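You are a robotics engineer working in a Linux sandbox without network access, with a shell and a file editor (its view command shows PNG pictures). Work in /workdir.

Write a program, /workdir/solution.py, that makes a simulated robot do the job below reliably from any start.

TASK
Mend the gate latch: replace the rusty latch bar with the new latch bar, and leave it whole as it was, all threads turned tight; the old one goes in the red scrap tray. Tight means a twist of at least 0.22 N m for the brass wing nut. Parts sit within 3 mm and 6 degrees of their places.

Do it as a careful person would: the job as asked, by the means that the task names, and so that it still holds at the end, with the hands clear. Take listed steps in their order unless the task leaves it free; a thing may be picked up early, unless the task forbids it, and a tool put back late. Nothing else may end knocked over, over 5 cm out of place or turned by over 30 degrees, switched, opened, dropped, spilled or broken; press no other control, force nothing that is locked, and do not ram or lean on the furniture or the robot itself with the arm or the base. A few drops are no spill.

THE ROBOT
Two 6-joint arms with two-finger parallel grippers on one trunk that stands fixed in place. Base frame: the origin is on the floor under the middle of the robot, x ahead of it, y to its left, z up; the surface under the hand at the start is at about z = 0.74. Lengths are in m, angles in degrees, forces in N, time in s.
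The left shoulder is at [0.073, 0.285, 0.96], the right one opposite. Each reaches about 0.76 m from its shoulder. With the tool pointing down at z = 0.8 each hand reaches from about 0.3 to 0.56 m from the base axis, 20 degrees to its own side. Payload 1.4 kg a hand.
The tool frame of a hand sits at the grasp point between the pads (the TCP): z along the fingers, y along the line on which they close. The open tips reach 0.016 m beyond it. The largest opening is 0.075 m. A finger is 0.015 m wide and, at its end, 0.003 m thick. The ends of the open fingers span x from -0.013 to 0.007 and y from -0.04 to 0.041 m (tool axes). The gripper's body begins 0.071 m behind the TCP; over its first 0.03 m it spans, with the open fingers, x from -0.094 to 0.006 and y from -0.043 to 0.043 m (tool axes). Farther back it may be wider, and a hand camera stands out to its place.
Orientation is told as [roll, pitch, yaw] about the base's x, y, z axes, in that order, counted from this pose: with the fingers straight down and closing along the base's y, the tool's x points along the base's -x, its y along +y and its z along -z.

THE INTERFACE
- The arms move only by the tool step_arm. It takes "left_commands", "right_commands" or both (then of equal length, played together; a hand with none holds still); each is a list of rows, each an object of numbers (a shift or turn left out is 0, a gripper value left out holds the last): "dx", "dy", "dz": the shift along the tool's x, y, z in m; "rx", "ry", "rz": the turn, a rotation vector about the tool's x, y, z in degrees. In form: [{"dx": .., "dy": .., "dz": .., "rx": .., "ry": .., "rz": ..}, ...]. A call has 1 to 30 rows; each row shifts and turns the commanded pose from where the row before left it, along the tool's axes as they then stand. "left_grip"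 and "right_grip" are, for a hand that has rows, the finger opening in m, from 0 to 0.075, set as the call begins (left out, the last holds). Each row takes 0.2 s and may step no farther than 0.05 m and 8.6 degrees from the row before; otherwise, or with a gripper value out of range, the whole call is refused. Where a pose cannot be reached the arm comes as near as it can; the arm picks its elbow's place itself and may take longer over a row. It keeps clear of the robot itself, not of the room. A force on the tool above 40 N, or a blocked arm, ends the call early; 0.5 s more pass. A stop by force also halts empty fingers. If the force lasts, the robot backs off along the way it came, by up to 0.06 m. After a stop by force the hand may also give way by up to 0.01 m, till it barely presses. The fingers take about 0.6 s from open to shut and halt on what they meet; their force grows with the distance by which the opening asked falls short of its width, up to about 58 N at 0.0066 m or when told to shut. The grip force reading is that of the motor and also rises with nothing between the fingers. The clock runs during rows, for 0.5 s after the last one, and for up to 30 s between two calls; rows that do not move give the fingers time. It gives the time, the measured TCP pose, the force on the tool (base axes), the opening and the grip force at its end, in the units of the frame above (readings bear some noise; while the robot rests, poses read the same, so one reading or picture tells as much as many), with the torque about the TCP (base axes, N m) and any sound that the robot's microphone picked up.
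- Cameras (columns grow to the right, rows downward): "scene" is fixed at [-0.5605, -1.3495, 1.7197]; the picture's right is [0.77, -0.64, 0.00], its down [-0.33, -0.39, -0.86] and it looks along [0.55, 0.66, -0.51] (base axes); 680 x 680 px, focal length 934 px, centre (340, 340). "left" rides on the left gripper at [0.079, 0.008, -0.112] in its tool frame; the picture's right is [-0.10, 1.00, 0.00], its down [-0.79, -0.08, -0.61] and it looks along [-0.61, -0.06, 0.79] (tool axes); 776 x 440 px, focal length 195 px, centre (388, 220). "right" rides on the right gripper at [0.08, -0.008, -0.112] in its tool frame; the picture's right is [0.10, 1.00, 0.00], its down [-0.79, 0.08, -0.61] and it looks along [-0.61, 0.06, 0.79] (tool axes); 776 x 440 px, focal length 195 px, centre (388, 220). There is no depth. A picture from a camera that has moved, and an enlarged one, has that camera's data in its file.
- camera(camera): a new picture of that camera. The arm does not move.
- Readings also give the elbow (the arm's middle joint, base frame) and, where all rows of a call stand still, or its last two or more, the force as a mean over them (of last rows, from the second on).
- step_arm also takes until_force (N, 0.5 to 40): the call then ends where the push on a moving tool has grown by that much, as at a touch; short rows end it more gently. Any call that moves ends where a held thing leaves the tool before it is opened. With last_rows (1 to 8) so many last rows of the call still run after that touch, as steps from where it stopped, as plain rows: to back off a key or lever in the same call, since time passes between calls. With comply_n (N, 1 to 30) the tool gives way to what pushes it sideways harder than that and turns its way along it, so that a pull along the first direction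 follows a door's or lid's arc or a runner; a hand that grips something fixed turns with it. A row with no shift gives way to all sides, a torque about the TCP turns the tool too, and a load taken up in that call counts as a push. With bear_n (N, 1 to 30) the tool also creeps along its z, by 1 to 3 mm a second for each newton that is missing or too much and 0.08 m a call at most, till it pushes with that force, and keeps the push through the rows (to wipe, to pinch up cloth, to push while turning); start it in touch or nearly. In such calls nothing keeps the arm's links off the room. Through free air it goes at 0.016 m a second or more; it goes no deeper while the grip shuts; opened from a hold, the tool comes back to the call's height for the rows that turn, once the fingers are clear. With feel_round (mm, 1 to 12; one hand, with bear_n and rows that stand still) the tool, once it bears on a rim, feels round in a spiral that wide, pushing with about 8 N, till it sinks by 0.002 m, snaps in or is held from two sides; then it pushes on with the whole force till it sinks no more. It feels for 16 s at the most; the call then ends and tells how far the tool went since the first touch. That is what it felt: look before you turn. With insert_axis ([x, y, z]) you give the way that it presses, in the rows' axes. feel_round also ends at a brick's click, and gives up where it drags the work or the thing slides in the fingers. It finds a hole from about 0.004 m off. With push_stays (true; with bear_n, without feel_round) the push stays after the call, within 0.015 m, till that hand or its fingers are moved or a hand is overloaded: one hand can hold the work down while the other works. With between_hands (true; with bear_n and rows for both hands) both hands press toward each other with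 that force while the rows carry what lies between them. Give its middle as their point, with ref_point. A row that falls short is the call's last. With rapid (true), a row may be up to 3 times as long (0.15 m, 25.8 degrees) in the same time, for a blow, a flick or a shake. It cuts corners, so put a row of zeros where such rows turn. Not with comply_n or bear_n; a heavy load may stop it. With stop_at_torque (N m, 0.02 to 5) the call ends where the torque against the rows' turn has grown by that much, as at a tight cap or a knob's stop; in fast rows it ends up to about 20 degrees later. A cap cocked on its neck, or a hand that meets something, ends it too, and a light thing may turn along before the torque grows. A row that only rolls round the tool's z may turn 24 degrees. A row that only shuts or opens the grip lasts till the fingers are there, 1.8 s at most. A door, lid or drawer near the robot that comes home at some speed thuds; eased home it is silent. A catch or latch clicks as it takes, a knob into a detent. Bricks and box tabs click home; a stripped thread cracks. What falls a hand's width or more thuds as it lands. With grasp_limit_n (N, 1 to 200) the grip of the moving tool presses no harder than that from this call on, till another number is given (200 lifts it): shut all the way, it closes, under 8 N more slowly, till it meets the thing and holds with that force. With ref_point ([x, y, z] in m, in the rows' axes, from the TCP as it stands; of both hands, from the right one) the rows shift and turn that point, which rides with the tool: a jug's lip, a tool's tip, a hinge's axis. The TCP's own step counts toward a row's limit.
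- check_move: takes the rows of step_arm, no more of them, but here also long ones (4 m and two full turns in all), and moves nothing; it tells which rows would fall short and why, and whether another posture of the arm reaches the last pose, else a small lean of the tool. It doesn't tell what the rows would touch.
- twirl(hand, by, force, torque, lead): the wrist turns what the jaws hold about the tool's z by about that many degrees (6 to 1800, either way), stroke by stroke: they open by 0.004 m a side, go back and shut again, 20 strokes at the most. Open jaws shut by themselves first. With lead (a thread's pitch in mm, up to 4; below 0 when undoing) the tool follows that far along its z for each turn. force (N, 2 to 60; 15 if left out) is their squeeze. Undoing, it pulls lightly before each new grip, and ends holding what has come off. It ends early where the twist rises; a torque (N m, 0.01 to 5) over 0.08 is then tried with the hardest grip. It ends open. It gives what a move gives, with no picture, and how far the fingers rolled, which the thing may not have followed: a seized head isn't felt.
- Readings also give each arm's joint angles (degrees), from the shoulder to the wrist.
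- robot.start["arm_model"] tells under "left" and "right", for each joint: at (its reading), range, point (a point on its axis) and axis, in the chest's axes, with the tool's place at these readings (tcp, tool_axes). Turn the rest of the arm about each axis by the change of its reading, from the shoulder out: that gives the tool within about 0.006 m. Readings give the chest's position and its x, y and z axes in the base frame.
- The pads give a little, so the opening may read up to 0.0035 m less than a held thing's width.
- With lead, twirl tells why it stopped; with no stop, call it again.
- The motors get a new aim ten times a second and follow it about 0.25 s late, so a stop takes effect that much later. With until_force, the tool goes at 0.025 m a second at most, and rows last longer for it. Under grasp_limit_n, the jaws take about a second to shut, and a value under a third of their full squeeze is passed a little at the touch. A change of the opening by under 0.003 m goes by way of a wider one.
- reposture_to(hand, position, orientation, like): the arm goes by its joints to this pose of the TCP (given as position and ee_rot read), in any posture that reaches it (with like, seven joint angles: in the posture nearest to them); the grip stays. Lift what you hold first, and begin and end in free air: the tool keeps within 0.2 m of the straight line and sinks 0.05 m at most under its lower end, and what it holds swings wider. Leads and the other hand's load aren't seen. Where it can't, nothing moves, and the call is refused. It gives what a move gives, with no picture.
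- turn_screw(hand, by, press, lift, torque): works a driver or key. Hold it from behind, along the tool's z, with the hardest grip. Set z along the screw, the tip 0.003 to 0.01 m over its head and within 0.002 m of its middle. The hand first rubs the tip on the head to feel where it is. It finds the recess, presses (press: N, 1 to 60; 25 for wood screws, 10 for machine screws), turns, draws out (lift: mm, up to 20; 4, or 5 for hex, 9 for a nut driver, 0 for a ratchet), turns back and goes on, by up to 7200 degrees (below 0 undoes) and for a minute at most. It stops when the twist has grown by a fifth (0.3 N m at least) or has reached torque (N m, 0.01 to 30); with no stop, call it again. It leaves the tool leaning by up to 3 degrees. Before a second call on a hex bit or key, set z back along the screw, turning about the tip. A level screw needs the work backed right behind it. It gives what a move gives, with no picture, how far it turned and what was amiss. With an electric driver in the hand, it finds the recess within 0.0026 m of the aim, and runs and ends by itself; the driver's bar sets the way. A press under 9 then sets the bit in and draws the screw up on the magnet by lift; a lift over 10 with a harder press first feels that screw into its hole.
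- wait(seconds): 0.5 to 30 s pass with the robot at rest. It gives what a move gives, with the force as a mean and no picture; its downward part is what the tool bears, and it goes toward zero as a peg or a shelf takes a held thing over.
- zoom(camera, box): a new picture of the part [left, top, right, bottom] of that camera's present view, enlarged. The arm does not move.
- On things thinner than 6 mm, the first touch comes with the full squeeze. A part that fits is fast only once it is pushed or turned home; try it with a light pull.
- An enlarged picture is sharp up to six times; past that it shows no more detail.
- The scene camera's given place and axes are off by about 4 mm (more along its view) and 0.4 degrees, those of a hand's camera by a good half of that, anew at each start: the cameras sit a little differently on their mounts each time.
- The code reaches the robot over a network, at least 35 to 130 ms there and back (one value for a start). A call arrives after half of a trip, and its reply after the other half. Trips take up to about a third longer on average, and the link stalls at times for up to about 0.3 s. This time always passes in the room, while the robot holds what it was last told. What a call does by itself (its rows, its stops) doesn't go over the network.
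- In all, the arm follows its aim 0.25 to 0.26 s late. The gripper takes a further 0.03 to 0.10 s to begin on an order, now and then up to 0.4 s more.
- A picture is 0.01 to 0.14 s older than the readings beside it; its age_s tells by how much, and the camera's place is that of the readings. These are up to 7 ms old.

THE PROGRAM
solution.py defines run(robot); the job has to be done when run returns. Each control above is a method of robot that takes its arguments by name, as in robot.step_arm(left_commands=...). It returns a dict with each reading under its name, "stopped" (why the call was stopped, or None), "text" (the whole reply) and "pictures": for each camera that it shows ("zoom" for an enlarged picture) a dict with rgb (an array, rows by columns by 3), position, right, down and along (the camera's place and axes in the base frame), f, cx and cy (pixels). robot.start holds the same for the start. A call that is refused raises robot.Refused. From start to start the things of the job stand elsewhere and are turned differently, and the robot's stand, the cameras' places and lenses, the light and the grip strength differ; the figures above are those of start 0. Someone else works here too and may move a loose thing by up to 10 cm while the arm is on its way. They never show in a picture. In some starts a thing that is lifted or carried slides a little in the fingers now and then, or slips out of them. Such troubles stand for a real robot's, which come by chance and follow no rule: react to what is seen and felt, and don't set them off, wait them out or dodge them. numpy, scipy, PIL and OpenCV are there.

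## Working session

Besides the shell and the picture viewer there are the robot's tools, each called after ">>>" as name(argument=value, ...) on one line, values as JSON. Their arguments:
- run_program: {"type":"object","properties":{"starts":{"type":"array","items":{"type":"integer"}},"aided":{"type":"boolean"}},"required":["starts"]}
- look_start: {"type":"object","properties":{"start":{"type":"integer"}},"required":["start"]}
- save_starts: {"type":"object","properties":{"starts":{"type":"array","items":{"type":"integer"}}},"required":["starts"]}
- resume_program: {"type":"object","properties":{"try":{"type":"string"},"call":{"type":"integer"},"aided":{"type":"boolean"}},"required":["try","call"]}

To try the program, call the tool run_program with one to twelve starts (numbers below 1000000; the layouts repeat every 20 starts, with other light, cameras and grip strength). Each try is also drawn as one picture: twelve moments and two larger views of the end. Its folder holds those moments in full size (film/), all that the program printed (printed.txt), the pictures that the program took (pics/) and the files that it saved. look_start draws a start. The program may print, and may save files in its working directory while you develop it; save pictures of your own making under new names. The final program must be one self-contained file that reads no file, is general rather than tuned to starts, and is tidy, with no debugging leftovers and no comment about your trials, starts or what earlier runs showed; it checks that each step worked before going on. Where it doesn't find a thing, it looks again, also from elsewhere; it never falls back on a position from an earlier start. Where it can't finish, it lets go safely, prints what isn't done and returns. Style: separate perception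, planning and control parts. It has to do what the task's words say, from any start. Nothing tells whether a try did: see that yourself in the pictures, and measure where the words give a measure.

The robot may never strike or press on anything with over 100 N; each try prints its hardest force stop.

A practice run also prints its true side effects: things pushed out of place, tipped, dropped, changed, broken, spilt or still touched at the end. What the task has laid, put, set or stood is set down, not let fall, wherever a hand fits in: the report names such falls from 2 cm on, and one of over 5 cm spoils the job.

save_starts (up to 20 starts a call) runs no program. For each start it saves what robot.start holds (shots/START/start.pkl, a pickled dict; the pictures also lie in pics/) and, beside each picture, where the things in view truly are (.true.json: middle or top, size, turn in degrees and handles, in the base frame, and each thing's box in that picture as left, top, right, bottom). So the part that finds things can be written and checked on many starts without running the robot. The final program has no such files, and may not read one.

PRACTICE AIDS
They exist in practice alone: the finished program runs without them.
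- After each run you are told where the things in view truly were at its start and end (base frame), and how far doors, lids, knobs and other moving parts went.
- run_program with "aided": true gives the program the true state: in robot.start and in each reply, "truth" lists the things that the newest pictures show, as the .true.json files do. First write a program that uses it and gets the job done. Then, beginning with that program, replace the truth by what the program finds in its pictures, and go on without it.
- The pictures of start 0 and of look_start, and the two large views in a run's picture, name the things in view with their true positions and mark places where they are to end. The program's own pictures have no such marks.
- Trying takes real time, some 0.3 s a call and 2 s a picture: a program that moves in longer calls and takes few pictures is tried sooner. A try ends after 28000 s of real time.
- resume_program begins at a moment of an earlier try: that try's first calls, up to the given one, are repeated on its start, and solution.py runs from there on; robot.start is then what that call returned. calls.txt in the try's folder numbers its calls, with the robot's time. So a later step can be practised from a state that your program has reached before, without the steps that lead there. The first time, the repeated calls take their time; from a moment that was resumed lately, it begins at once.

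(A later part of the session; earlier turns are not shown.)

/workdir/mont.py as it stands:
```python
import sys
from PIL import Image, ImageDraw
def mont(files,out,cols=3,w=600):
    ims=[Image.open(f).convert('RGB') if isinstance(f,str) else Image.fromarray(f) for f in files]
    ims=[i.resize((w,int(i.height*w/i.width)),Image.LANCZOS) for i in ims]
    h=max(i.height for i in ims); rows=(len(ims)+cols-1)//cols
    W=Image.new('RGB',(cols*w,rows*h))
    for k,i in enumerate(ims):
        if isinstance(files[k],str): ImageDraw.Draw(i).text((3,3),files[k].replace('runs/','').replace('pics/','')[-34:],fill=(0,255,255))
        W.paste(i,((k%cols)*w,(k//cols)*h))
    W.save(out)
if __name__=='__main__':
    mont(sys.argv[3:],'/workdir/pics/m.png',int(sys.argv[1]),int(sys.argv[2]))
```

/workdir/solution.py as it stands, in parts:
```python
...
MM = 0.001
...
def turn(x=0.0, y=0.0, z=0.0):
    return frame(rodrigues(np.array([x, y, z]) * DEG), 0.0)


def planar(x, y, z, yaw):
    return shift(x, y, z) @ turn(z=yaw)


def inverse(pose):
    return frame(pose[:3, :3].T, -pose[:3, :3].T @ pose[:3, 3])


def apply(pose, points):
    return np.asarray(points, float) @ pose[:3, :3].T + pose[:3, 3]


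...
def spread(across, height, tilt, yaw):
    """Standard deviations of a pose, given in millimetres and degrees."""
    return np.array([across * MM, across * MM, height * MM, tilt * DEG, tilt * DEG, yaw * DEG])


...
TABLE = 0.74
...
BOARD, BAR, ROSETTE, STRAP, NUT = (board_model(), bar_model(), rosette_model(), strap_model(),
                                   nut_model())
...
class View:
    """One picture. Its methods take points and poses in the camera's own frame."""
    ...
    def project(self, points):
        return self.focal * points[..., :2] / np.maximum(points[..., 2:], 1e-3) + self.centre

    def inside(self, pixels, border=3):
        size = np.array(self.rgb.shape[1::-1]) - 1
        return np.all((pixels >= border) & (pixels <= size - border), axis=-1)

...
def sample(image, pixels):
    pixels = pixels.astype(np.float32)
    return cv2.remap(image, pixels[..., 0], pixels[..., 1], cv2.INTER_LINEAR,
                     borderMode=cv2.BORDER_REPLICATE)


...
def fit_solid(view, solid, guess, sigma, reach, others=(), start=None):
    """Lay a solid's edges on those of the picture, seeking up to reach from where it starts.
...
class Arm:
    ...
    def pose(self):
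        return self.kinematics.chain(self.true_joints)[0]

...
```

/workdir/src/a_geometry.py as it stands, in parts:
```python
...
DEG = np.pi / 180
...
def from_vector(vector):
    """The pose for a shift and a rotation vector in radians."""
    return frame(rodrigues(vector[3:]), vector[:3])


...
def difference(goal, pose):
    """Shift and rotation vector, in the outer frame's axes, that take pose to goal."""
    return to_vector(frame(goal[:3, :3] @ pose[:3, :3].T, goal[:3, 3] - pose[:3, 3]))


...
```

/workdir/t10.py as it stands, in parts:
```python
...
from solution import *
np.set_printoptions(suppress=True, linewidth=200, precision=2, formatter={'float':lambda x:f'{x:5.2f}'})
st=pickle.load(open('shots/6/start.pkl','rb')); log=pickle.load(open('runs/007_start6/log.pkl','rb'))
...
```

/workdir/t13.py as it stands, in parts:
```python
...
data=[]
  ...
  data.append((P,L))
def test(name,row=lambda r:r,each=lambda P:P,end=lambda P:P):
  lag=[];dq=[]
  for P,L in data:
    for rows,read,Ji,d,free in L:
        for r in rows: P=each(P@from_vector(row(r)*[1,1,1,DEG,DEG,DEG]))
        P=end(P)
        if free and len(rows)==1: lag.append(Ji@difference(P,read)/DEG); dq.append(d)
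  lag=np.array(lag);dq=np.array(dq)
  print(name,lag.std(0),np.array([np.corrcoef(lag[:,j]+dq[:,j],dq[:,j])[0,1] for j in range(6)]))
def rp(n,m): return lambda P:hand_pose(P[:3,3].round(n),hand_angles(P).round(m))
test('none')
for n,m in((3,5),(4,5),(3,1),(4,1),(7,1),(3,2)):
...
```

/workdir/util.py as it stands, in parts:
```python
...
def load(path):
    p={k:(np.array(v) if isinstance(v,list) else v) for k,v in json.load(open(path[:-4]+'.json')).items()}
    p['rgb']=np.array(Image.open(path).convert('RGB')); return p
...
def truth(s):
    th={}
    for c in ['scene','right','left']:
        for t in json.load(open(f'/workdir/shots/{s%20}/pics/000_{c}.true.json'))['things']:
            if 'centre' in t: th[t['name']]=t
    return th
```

View /workdir/pics/m.png

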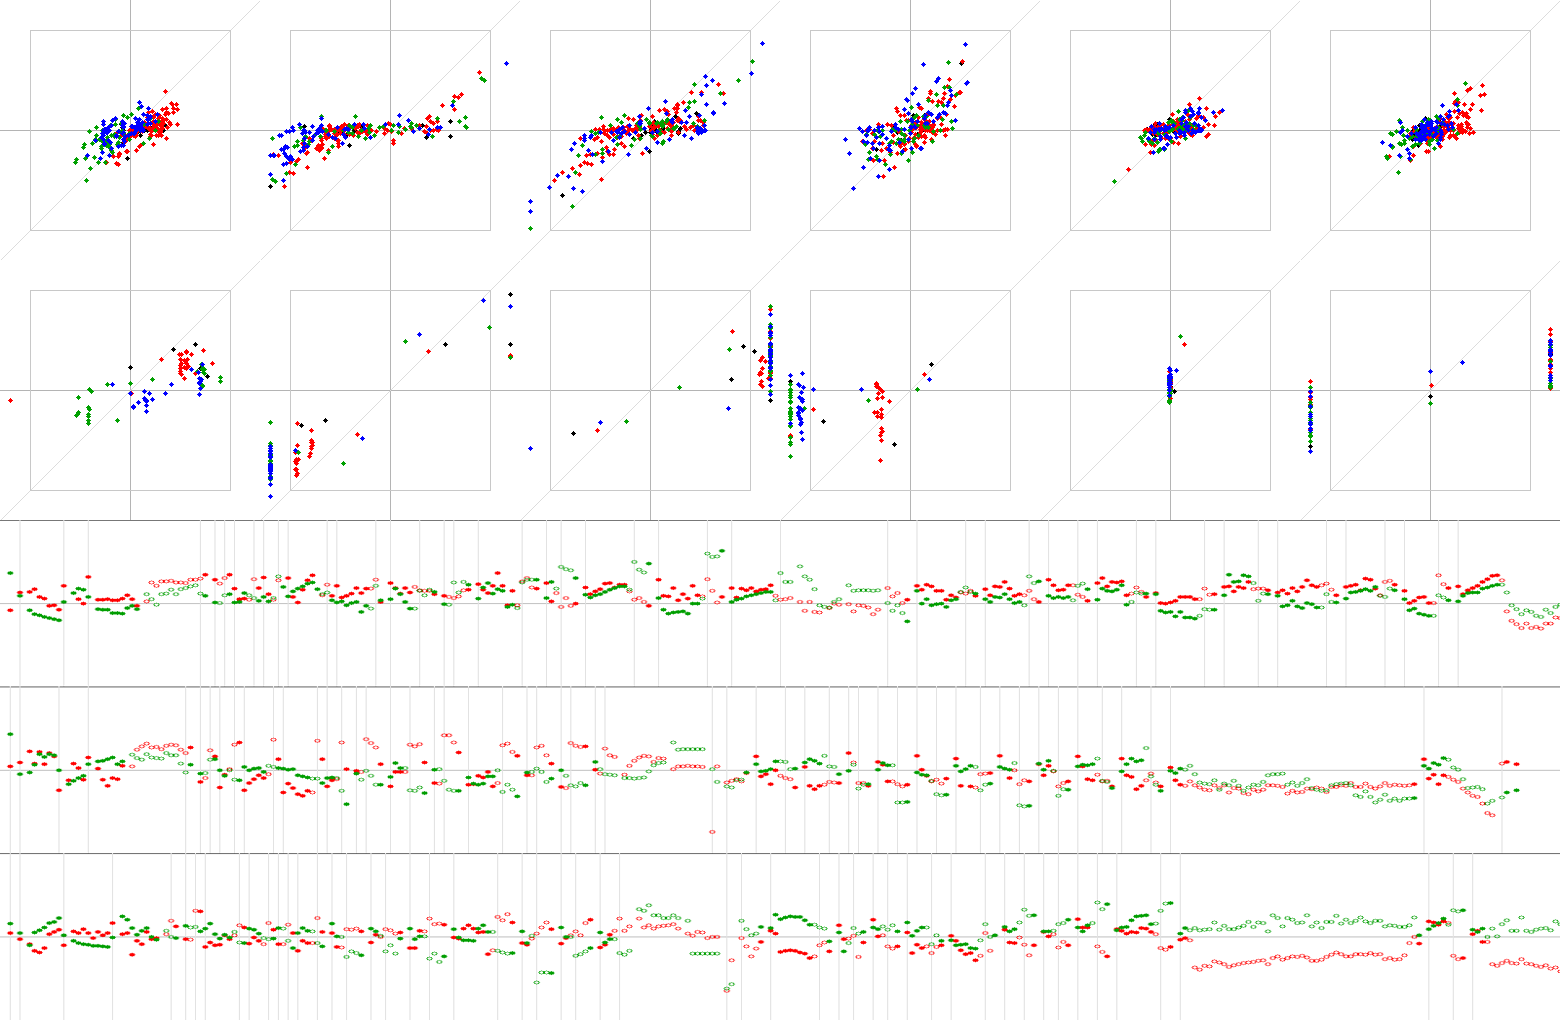

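```bash
cd /workdir; python3 - <<'E'
s=open('t13.py').read(); s=s[:s.index("test('none')")].replace('end=lambda P:P)','end=lambda P:P,out=lambda P:P)').replace('difference(P,read)','difference(out(P),read)')
exec(s)
R=lambda r:np.r_[r[:3].round(4),r[3:].round(2)]
for n,m in((7,7),(3,7),(3,1),(7,1),(7,0)):
  test(f'out{n,m}',row=R,out=rp(n,m))
np.set_printoptions(formatter={'float':lambda x:f'{x:5.2f}'})
P,L=data[0];U=np.array([1e3]*3+[1/DEG]*3);pr=P
for k,(rows,read,Ji,d,free) in enumerate(L[:140]):
    P0=P
    for r in rows: P=P@from_vector(R(r)*[1,1,1,DEG,DEG,DEG])
    if len(rows)==1 and free and (k<22 or k>120): print(k,'cmd',difference(P,P0)*U,'mv',difference(read,pr)*U,'lag',Ji@difference(P,read)/DEG)
    pr=read
E
```

```text
out(7, 7) [0.174 0.422 0.304 0.198 0.147 0.155] [0.652 0.716 0.782 0.652 0.577 0.651]
out(3, 7) [0.181 0.429 0.319 0.216 0.147 0.163] [0.623 0.709 0.76  0.61  0.576 0.615]
out(3, 1) [0.18  0.427 0.317 0.218 0.15  0.166] [0.625 0.71  0.757 0.606 0.572 0.606]
out(7, 1) [0.173 0.419 0.302 0.198 0.15  0.158] [0.655 0.717 0.781 0.651 0.573 0.639]
out(7, 0) [0.214 0.487 0.488 0.452 0.308 0.354] [0.595 0.627 0.602 0.366 0.365 0.403]
2 cmd [ 2.63  3.81  3.17  0.57 -0.13 -0.57] mv [ 1.10  1.50  1.50  0.20 -0.03 -0.10] lag [ 0.17 -0.36 -0.45  0.03 -0.11  0.26]
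3 cmd [-2.92 -1.66 -1.35 -0.16  0.34 -0.04] mv [ 0.30  0.20  0.40  0.09 -0.11 -0.00] lag [ 0.21 -0.44  0.16  0.01 -0.17  0.33]
4 cmd [-0.30  0.04  0.09  0.01  0.01  0.00] mv [-0.50  0.60  0.20  0.00  0.00  0.00] lag [ 0.10 -0.46  0.22 -0.03 -0.18  0.22]
5 cmd [-0.64 -1.35 -2.36 -0.27  0.40 -0.22] mv [-0.60 -1.10 -1.10 -0.08  0.11 -0.40] lag [ 0.07 -0.08  0.06  0.09 -0.21  0.02]
6 cmd [ 2.49  0.70  2.07  0.30 -0.40  0.05] mv [ 0.10 -0.30  0.00  0.00  0.00  0.00] lag [-0.03 -0.26 -0.29  0.13 -0.22 -0.14]
7 cmd [ 0.82  0.17  0.63  0.11 -0.11 -0.04] mv [ 0.40 -0.20  0.10 -0.00 -0.00 -0.10] lag [-0.03 -0.35 -0.32  0.10 -0.24 -0.19]
8 cmd [ 0.67 -0.12  0.72  0.11 -0.12 -0.09] mv [ 0.60  0.20  0.80  0.00  0.00  0.00] lag [-0.10 -0.50 -0.12 -0.12 -0.25 -0.17]
10 cmd [ 2.46 -1.82 -0.86 -0.36  0.20  0.03] mv [ 0.70 -1.50  0.50 -0.08 -0.12 -0.10] lag [ 0.15  0.17 -0.38  0.16  0.16  0.00]
11 cmd [ 0.70 -0.77 -0.69 -0.11  0.10 -0.18] mv [ 0.10 -0.30  0.00  0.00  0.00  0.00] lag [ 0.07  0.41 -0.50  0.18  0.22  0.09]
12 cmd [ 0.20  0.15 -0.69 -0.07  0.11  0.02] mv [ 0.00  0.40 -0.40 -0.16  0.27  0.10] lag [-0.00  0.30 -0.28 -0.12  0.20  0.11]
14 cmd [-0.39 -0.62  0.58  0.37 -0.30 -0.54] mv [-0.20  0.70  0.20  0.00  0.00  0.00] lag [ 0.05 -0.20  0.28 -0.36 -0.09  0.05]
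15 cmd [-0.29 -0.11 -0.11 -0.00  0.01  0.00] mv [ 0.00  0.00  0.00  0.00  0.00  0.00] lag [ 0.06 -0.24  0.36 -0.40 -0.10  0.05]
16 cmd [-0.29 -0.11 -0.11 -0.00  0.01  0.01] mv [ 0.00  0.00  0.00  0.00  0.00  0.00] lag [ 0.06 -0.28  0.45 -0.44 -0.10  0.05]
17 cmd [-0.29 -0.11 -0.11 -0.00  0.01  0.01] mv [ 0.20  0.10 -0.10  0.00 -0.10 -0.00] lag [ 0.04 -0.29  0.48 -0.37 -0.15  0.02]
18 cmd [-0.19 -0.11 -0.11 -0.01  0.02  0.00] mv [-0.20 -0.10 -0.10  0.00  0.00  0.00] lag [ 0.04 -0.27  0.46 -0.34 -0.14  0.02]
19 cmd [-0.55 -0.20 -1.42 -0.11  0.25  0.00] mv [-0.10 -0.20 -0.80  0.00  0.00  0.00] lag [ 0.07 -0.05  0.35 -0.18 -0.16  0.05]
20 cmd [ 2.70  1.26  2.58  0.23 -0.43 -0.02] mv [ 0.30  0.00  0.20  0.10  0.00  0.00] lag [ 0.12 -0.19 -0.16  0.01 -0.07  0.12]
21 cmd [ 0.50 -0.19  0.31  0.01 -0.08 -0.08] mv [ 0.00  0.00 -0.10  0.00  0.00  0.00] lag [ 0.06 -0.23 -0.22  0.04 -0.04  0.14]
122 cmd [ 0.78 -0.43  1.92  0.16 -0.06 -0.09] mv [ 0.20  0.10  1.10  0.02 -0.20  0.10] lag [ 0.11 -0.86  0.39 -0.22 -0.10  0.26]
123 cmd [-1.23  0.37 -0.54 -0.03  0.14  0.06] mv [ 0.00  0.70  0.70  0.01 -0.10 -0.10] lag [ 0.10 -0.71  0.54 -0.29 -0.15  0.09]
124 cmd [-1.21  0.17 -0.54 -0.04  0.15  0.04] mv [-1.80 -0.70 -0.90 -0.01  0.10  0.00] lag [ 0.23 -0.56  0.23 -0.08 -0.14  0.18]
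125 cmd [ 5.46  2.21  3.43  0.33 -0.77 -0.06] mv [ 1.30  1.60  1.20  0.12 -0.19 -0.00] lag [ 0.04 -0.58 -0.33 -0.12 -0.13  0.05]
126 cmd [-2.69 -0.49 -1.54 -0.13  0.38  0.06] mv [-0.20  0.00  0.30 -0.01  0.10  0.00] lag [ 0.14 -0.55  0.13 -0.31 -0.12  0.09]
127 cmd [-0.57 -0.16 -0.43 -0.02  0.07  0.00] mv [ 0.00  0.30  0.00  0.01 -0.10 -0.00] lag [ 0.07 -0.49  0.17 -0.24 -0.16  0.02]
128 cmd [-2.41 -1.02 -4.52 -0.36  0.88  0.00] mv [-0.70 -0.90 -1.30  0.08  0.21 -0.10] lag [ 0.26  0.26  0.02 -0.06 -0.00  0.11]
129 cmd [ 3.88  0.52  3.20  0.20 -0.70 -0.13] mv [ 1.60  0.40  0.80  0.03 -0.30 -0.00] lag [ 0.12 -0.03 -0.26  0.08 -0.00  0.09]
136 cmd [ 1.43 -0.75  2.04 -0.02 -0.20 -0.12] mv [ 1.60  0.10  2.40  0.18 -0.58 -0.31] lag [ 0.09 -0.51  0.13  0.04  0.05  0.17]
137 cmd [-0.83  0.30 -0.33 -0.04  0.08  0.06] mv [-0.40 -0.20 -0.50  0.00  0.00  0.00] lag [ 0.22 -0.50  0.05  0.20  0.07  0.24]
138 cmd [ 2.13  1.06  1.40  0.11 -0.32 -0.02] mv [-0.40  0.30 -0.20 -0.01  0.10 -0.10] lag [ 0.19 -0.55 -0.31  0.17  0.10  0.14]
139 cmd [-0.03  0.20  0.00 -0.02  0.01 -0.00] mv [ 0.10  0.10  0.10  0.00  0.00  0.00] lag [ 0.23 -0.54 -0.29  0.17  0.12  0.18]
```

```bash
cd /workdir && python3 - <<'E'
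import pickle
from mont import *
ims=[pickle.load(open(f'shots/{s}/start.pkl','rb'))['pictures'][c]['rgb'] for s,c in((1,'right'),(2,'right'),(3,'right'),(4,'right'),(8,'right'),(9,'right'),(10,'right'),(12,'right'),(14,'right'),(19,'right'),(10,'left'),(13,'left'))]
mont(ims,'pics/m.png',3,640)
E
```

```text
(no output)
```

View /workdir/pics/m.png

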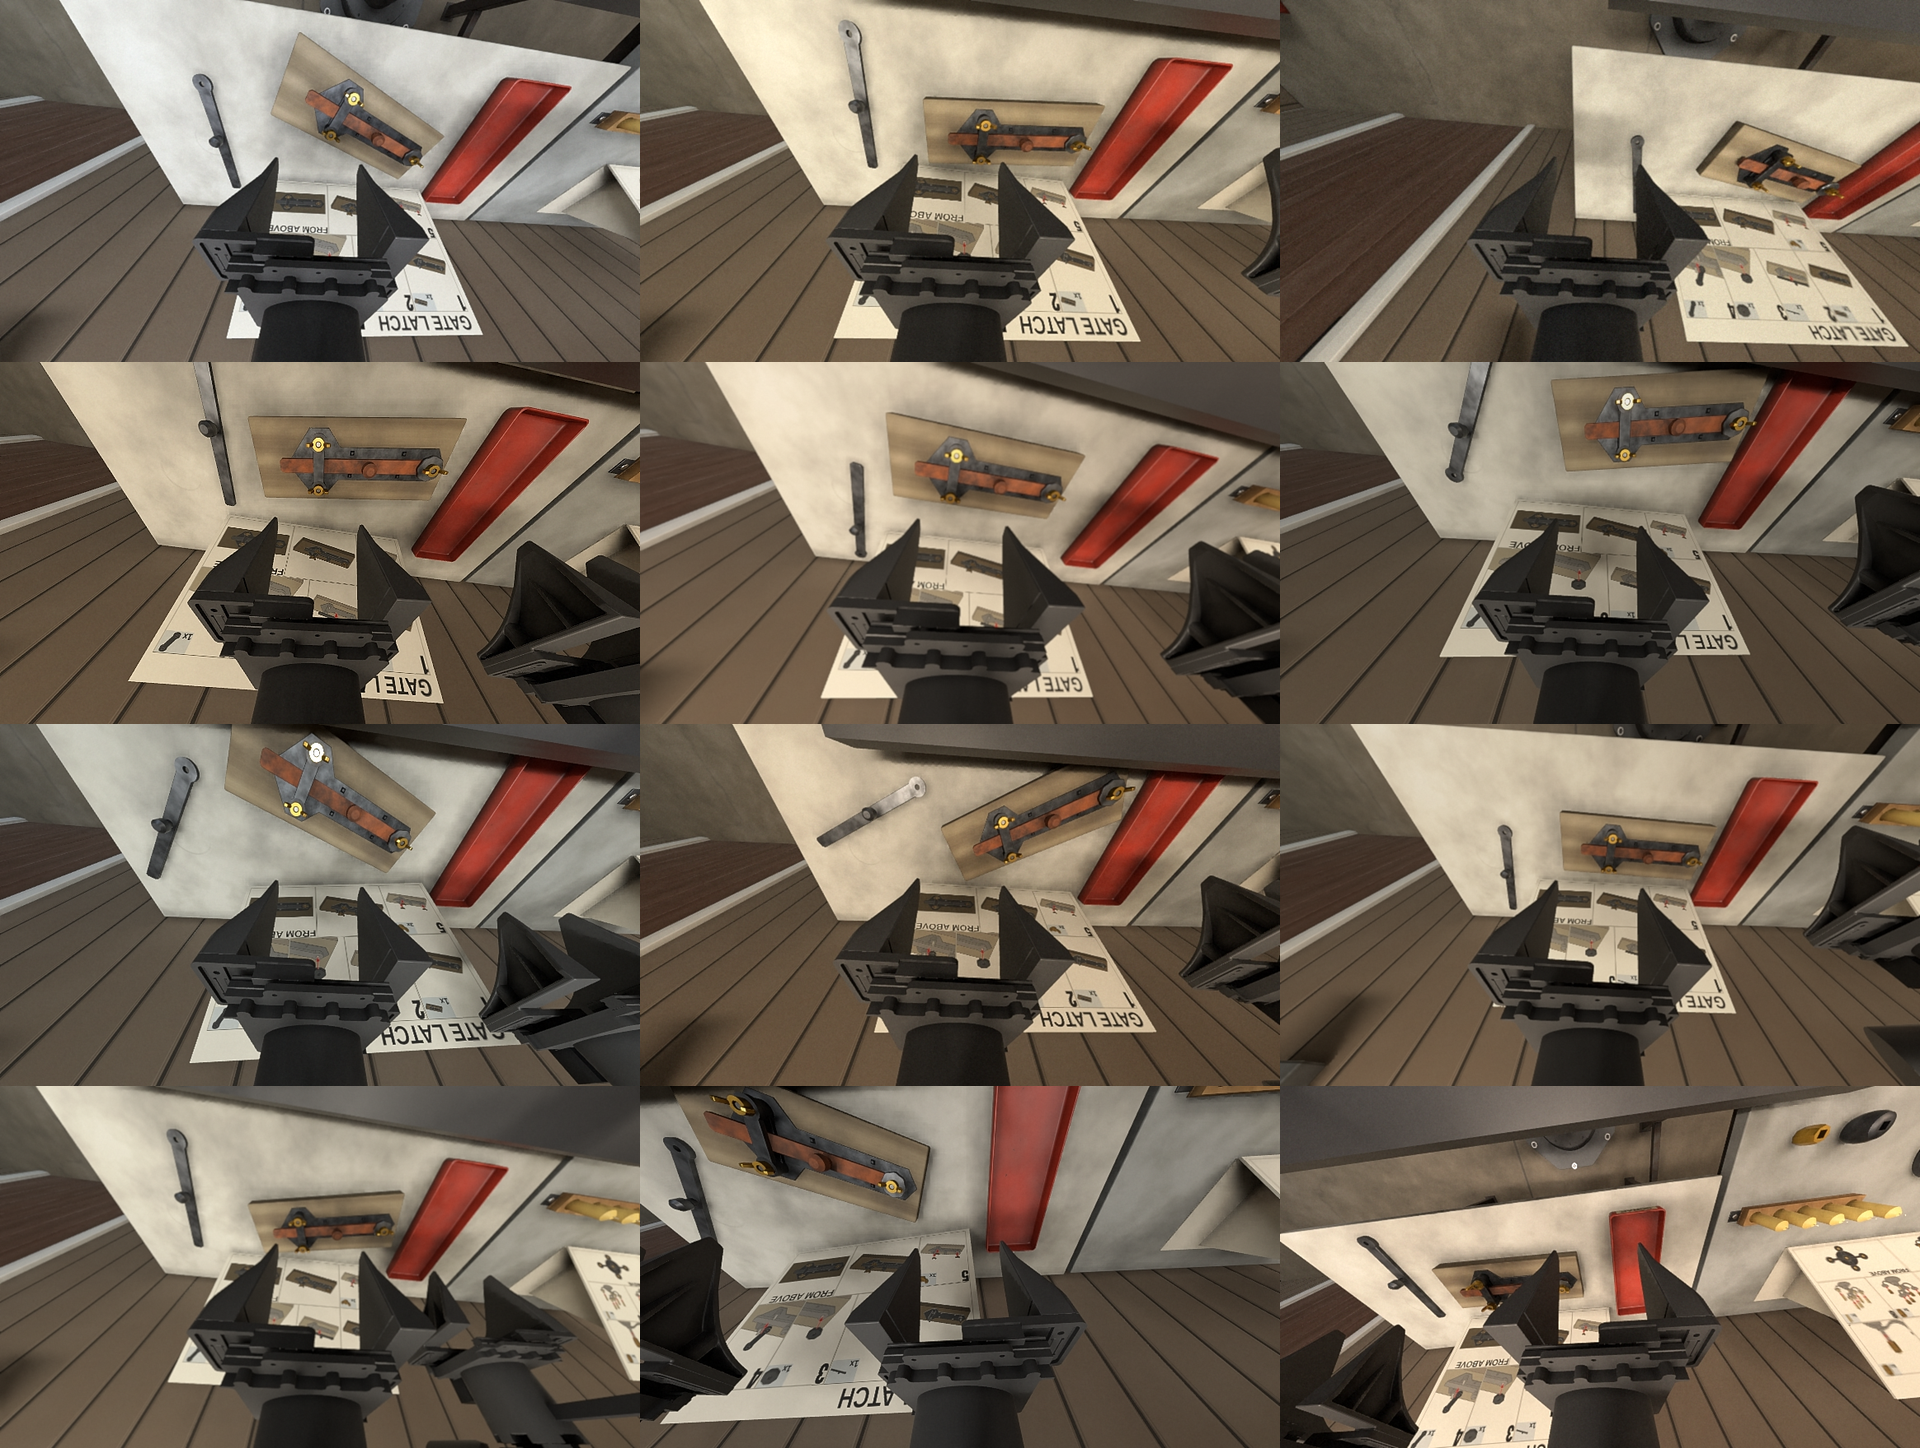

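```bash
cd /workdir && cat > t14.py <<'E'
import pickle
from solution import *
from util import truth
np.set_printoptions(suppress=True, linewidth=200, precision=2)
S={}
for s in range(20):
    st=pickle.load(open(f'shots/{s}/start.pkl','rb')); T=truth(s); v=View(st['pictures']['right'])
    B=planar(*T['latch board']['centre'][:2],TABLE,T['latch board']['yaw']); g=inverse(v.pose)@B
    f=max((fit_solid(v,BOARD,turn(x,y)@g,spread(15,15,4,4),.008) for x in(-6,-3,0,3,6) for y in(-6,-3,0,3,6)),key=lambda f:f.support)
    if f.support<.6: print(s,f.support); continue
    lum=v.rgb.mean(2); lo,hi=np.percentile(lum,(80,95)); white=v.rgb[(lum>=lo)&(lum<=hi)].mean(0)
    W=f.pose@inverse(B); nb=T['new latch bar']; tr=T['red scrap tray']; lf=T['gate latch leaflet']
    for name,P,pts in(('wood',f.pose,[(x,y,28) for x in(-140,-80,-20,140) for y in(-48,52)]),('rust',f.pose,[(x,0,45) for x in(-80,10,100)]),('plate',f.pose,[(90,-18,31),(0,-20,31),(-80,-20,31),(55,0,54)]),
        ('brass',f.pose,[(55+x,y,66) for x in(-12,12) for y in(-34,34)]+[(55,-40,63)]),('iron',W@planar(*nb['centre'][:2],TABLE,nb['yaw']),[(x,0,8) for x in(-80,-50,30,90)]),('red',W@planar(*tr['centre'][:2],TABLE,0),[(x,15,4) for x in(-80,0,80)]),
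        ('table',f.pose,[(185,y,0) for y in(-40,40)]),('paper',W@planar(*lf['centre'][:2],TABLE,lf['yaw']),[(x,5,250) for x in(-198,198)])):
        px=v.project(apply(P,np.array(pts)*MM)); px=px[v.inside(px)]
        if len(px):
            c=np.log((sample(v.rgb,px[None])[0]+8)/(white+8)); S.setdefault(name,[]).extend(np.c_[c[:,0]-c[:,1],c[:,1]-c[:,2],c.mean(1)])
for k,x in S.items(): print(k,*np.percentile(x,(5,25,50,75,95),axis=0).T)
E
python3 t14.py
```

```text
9 0.5243085727146913
13 0.5933580810877898
16 0.27595142808382794
19 0.572533160528728
wood [0.07 0.08 0.09 0.09 0.1 ] [0.11 0.13 0.14 0.14 0.15] [-0.61 -0.48 -0.36 -0.3  -0.22]
rust [0.38 0.4  0.42 0.47 0.49] [0.18 0.21 0.21 0.28 0.31] [-1.06 -0.86 -0.73 -0.68 -0.59]
plate [-0.05 -0.04 -0.03 -0.02  0.02] [-0.11 -0.08 -0.08 -0.06  0.01] [-1.74 -1.37 -1.15 -0.86 -0.6 ]
brass [-0.01  0.17  0.26  0.31  0.46] [0.11 0.57 0.79 1.   1.35] [-1.98 -1.46 -1.22 -0.4   0.21]
iron [-0.04 -0.03 -0.03 -0.02 -0.  ] [-0.09 -0.08 -0.07 -0.07 -0.06] [-1.03 -0.86 -0.68 -0.48 -0.05]
red [0.83 0.88 0.9  0.93 0.95] [0.11 0.14 0.15 0.17 0.19] [-1.18 -0.99 -0.9  -0.79 -0.71]
table [-0.01 -0.01 -0.    0.    0.01] [-0.01 -0.01 -0.    0.    0.01] [-0.24 -0.16 -0.11 -0.08 -0.04]
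paper [-0.04 -0.02 -0.    0.01  0.06] [-0.05 -0.03 -0.01  0.02  0.16] [-1.48 -1.02 -0.22  0.01  0.07]
```

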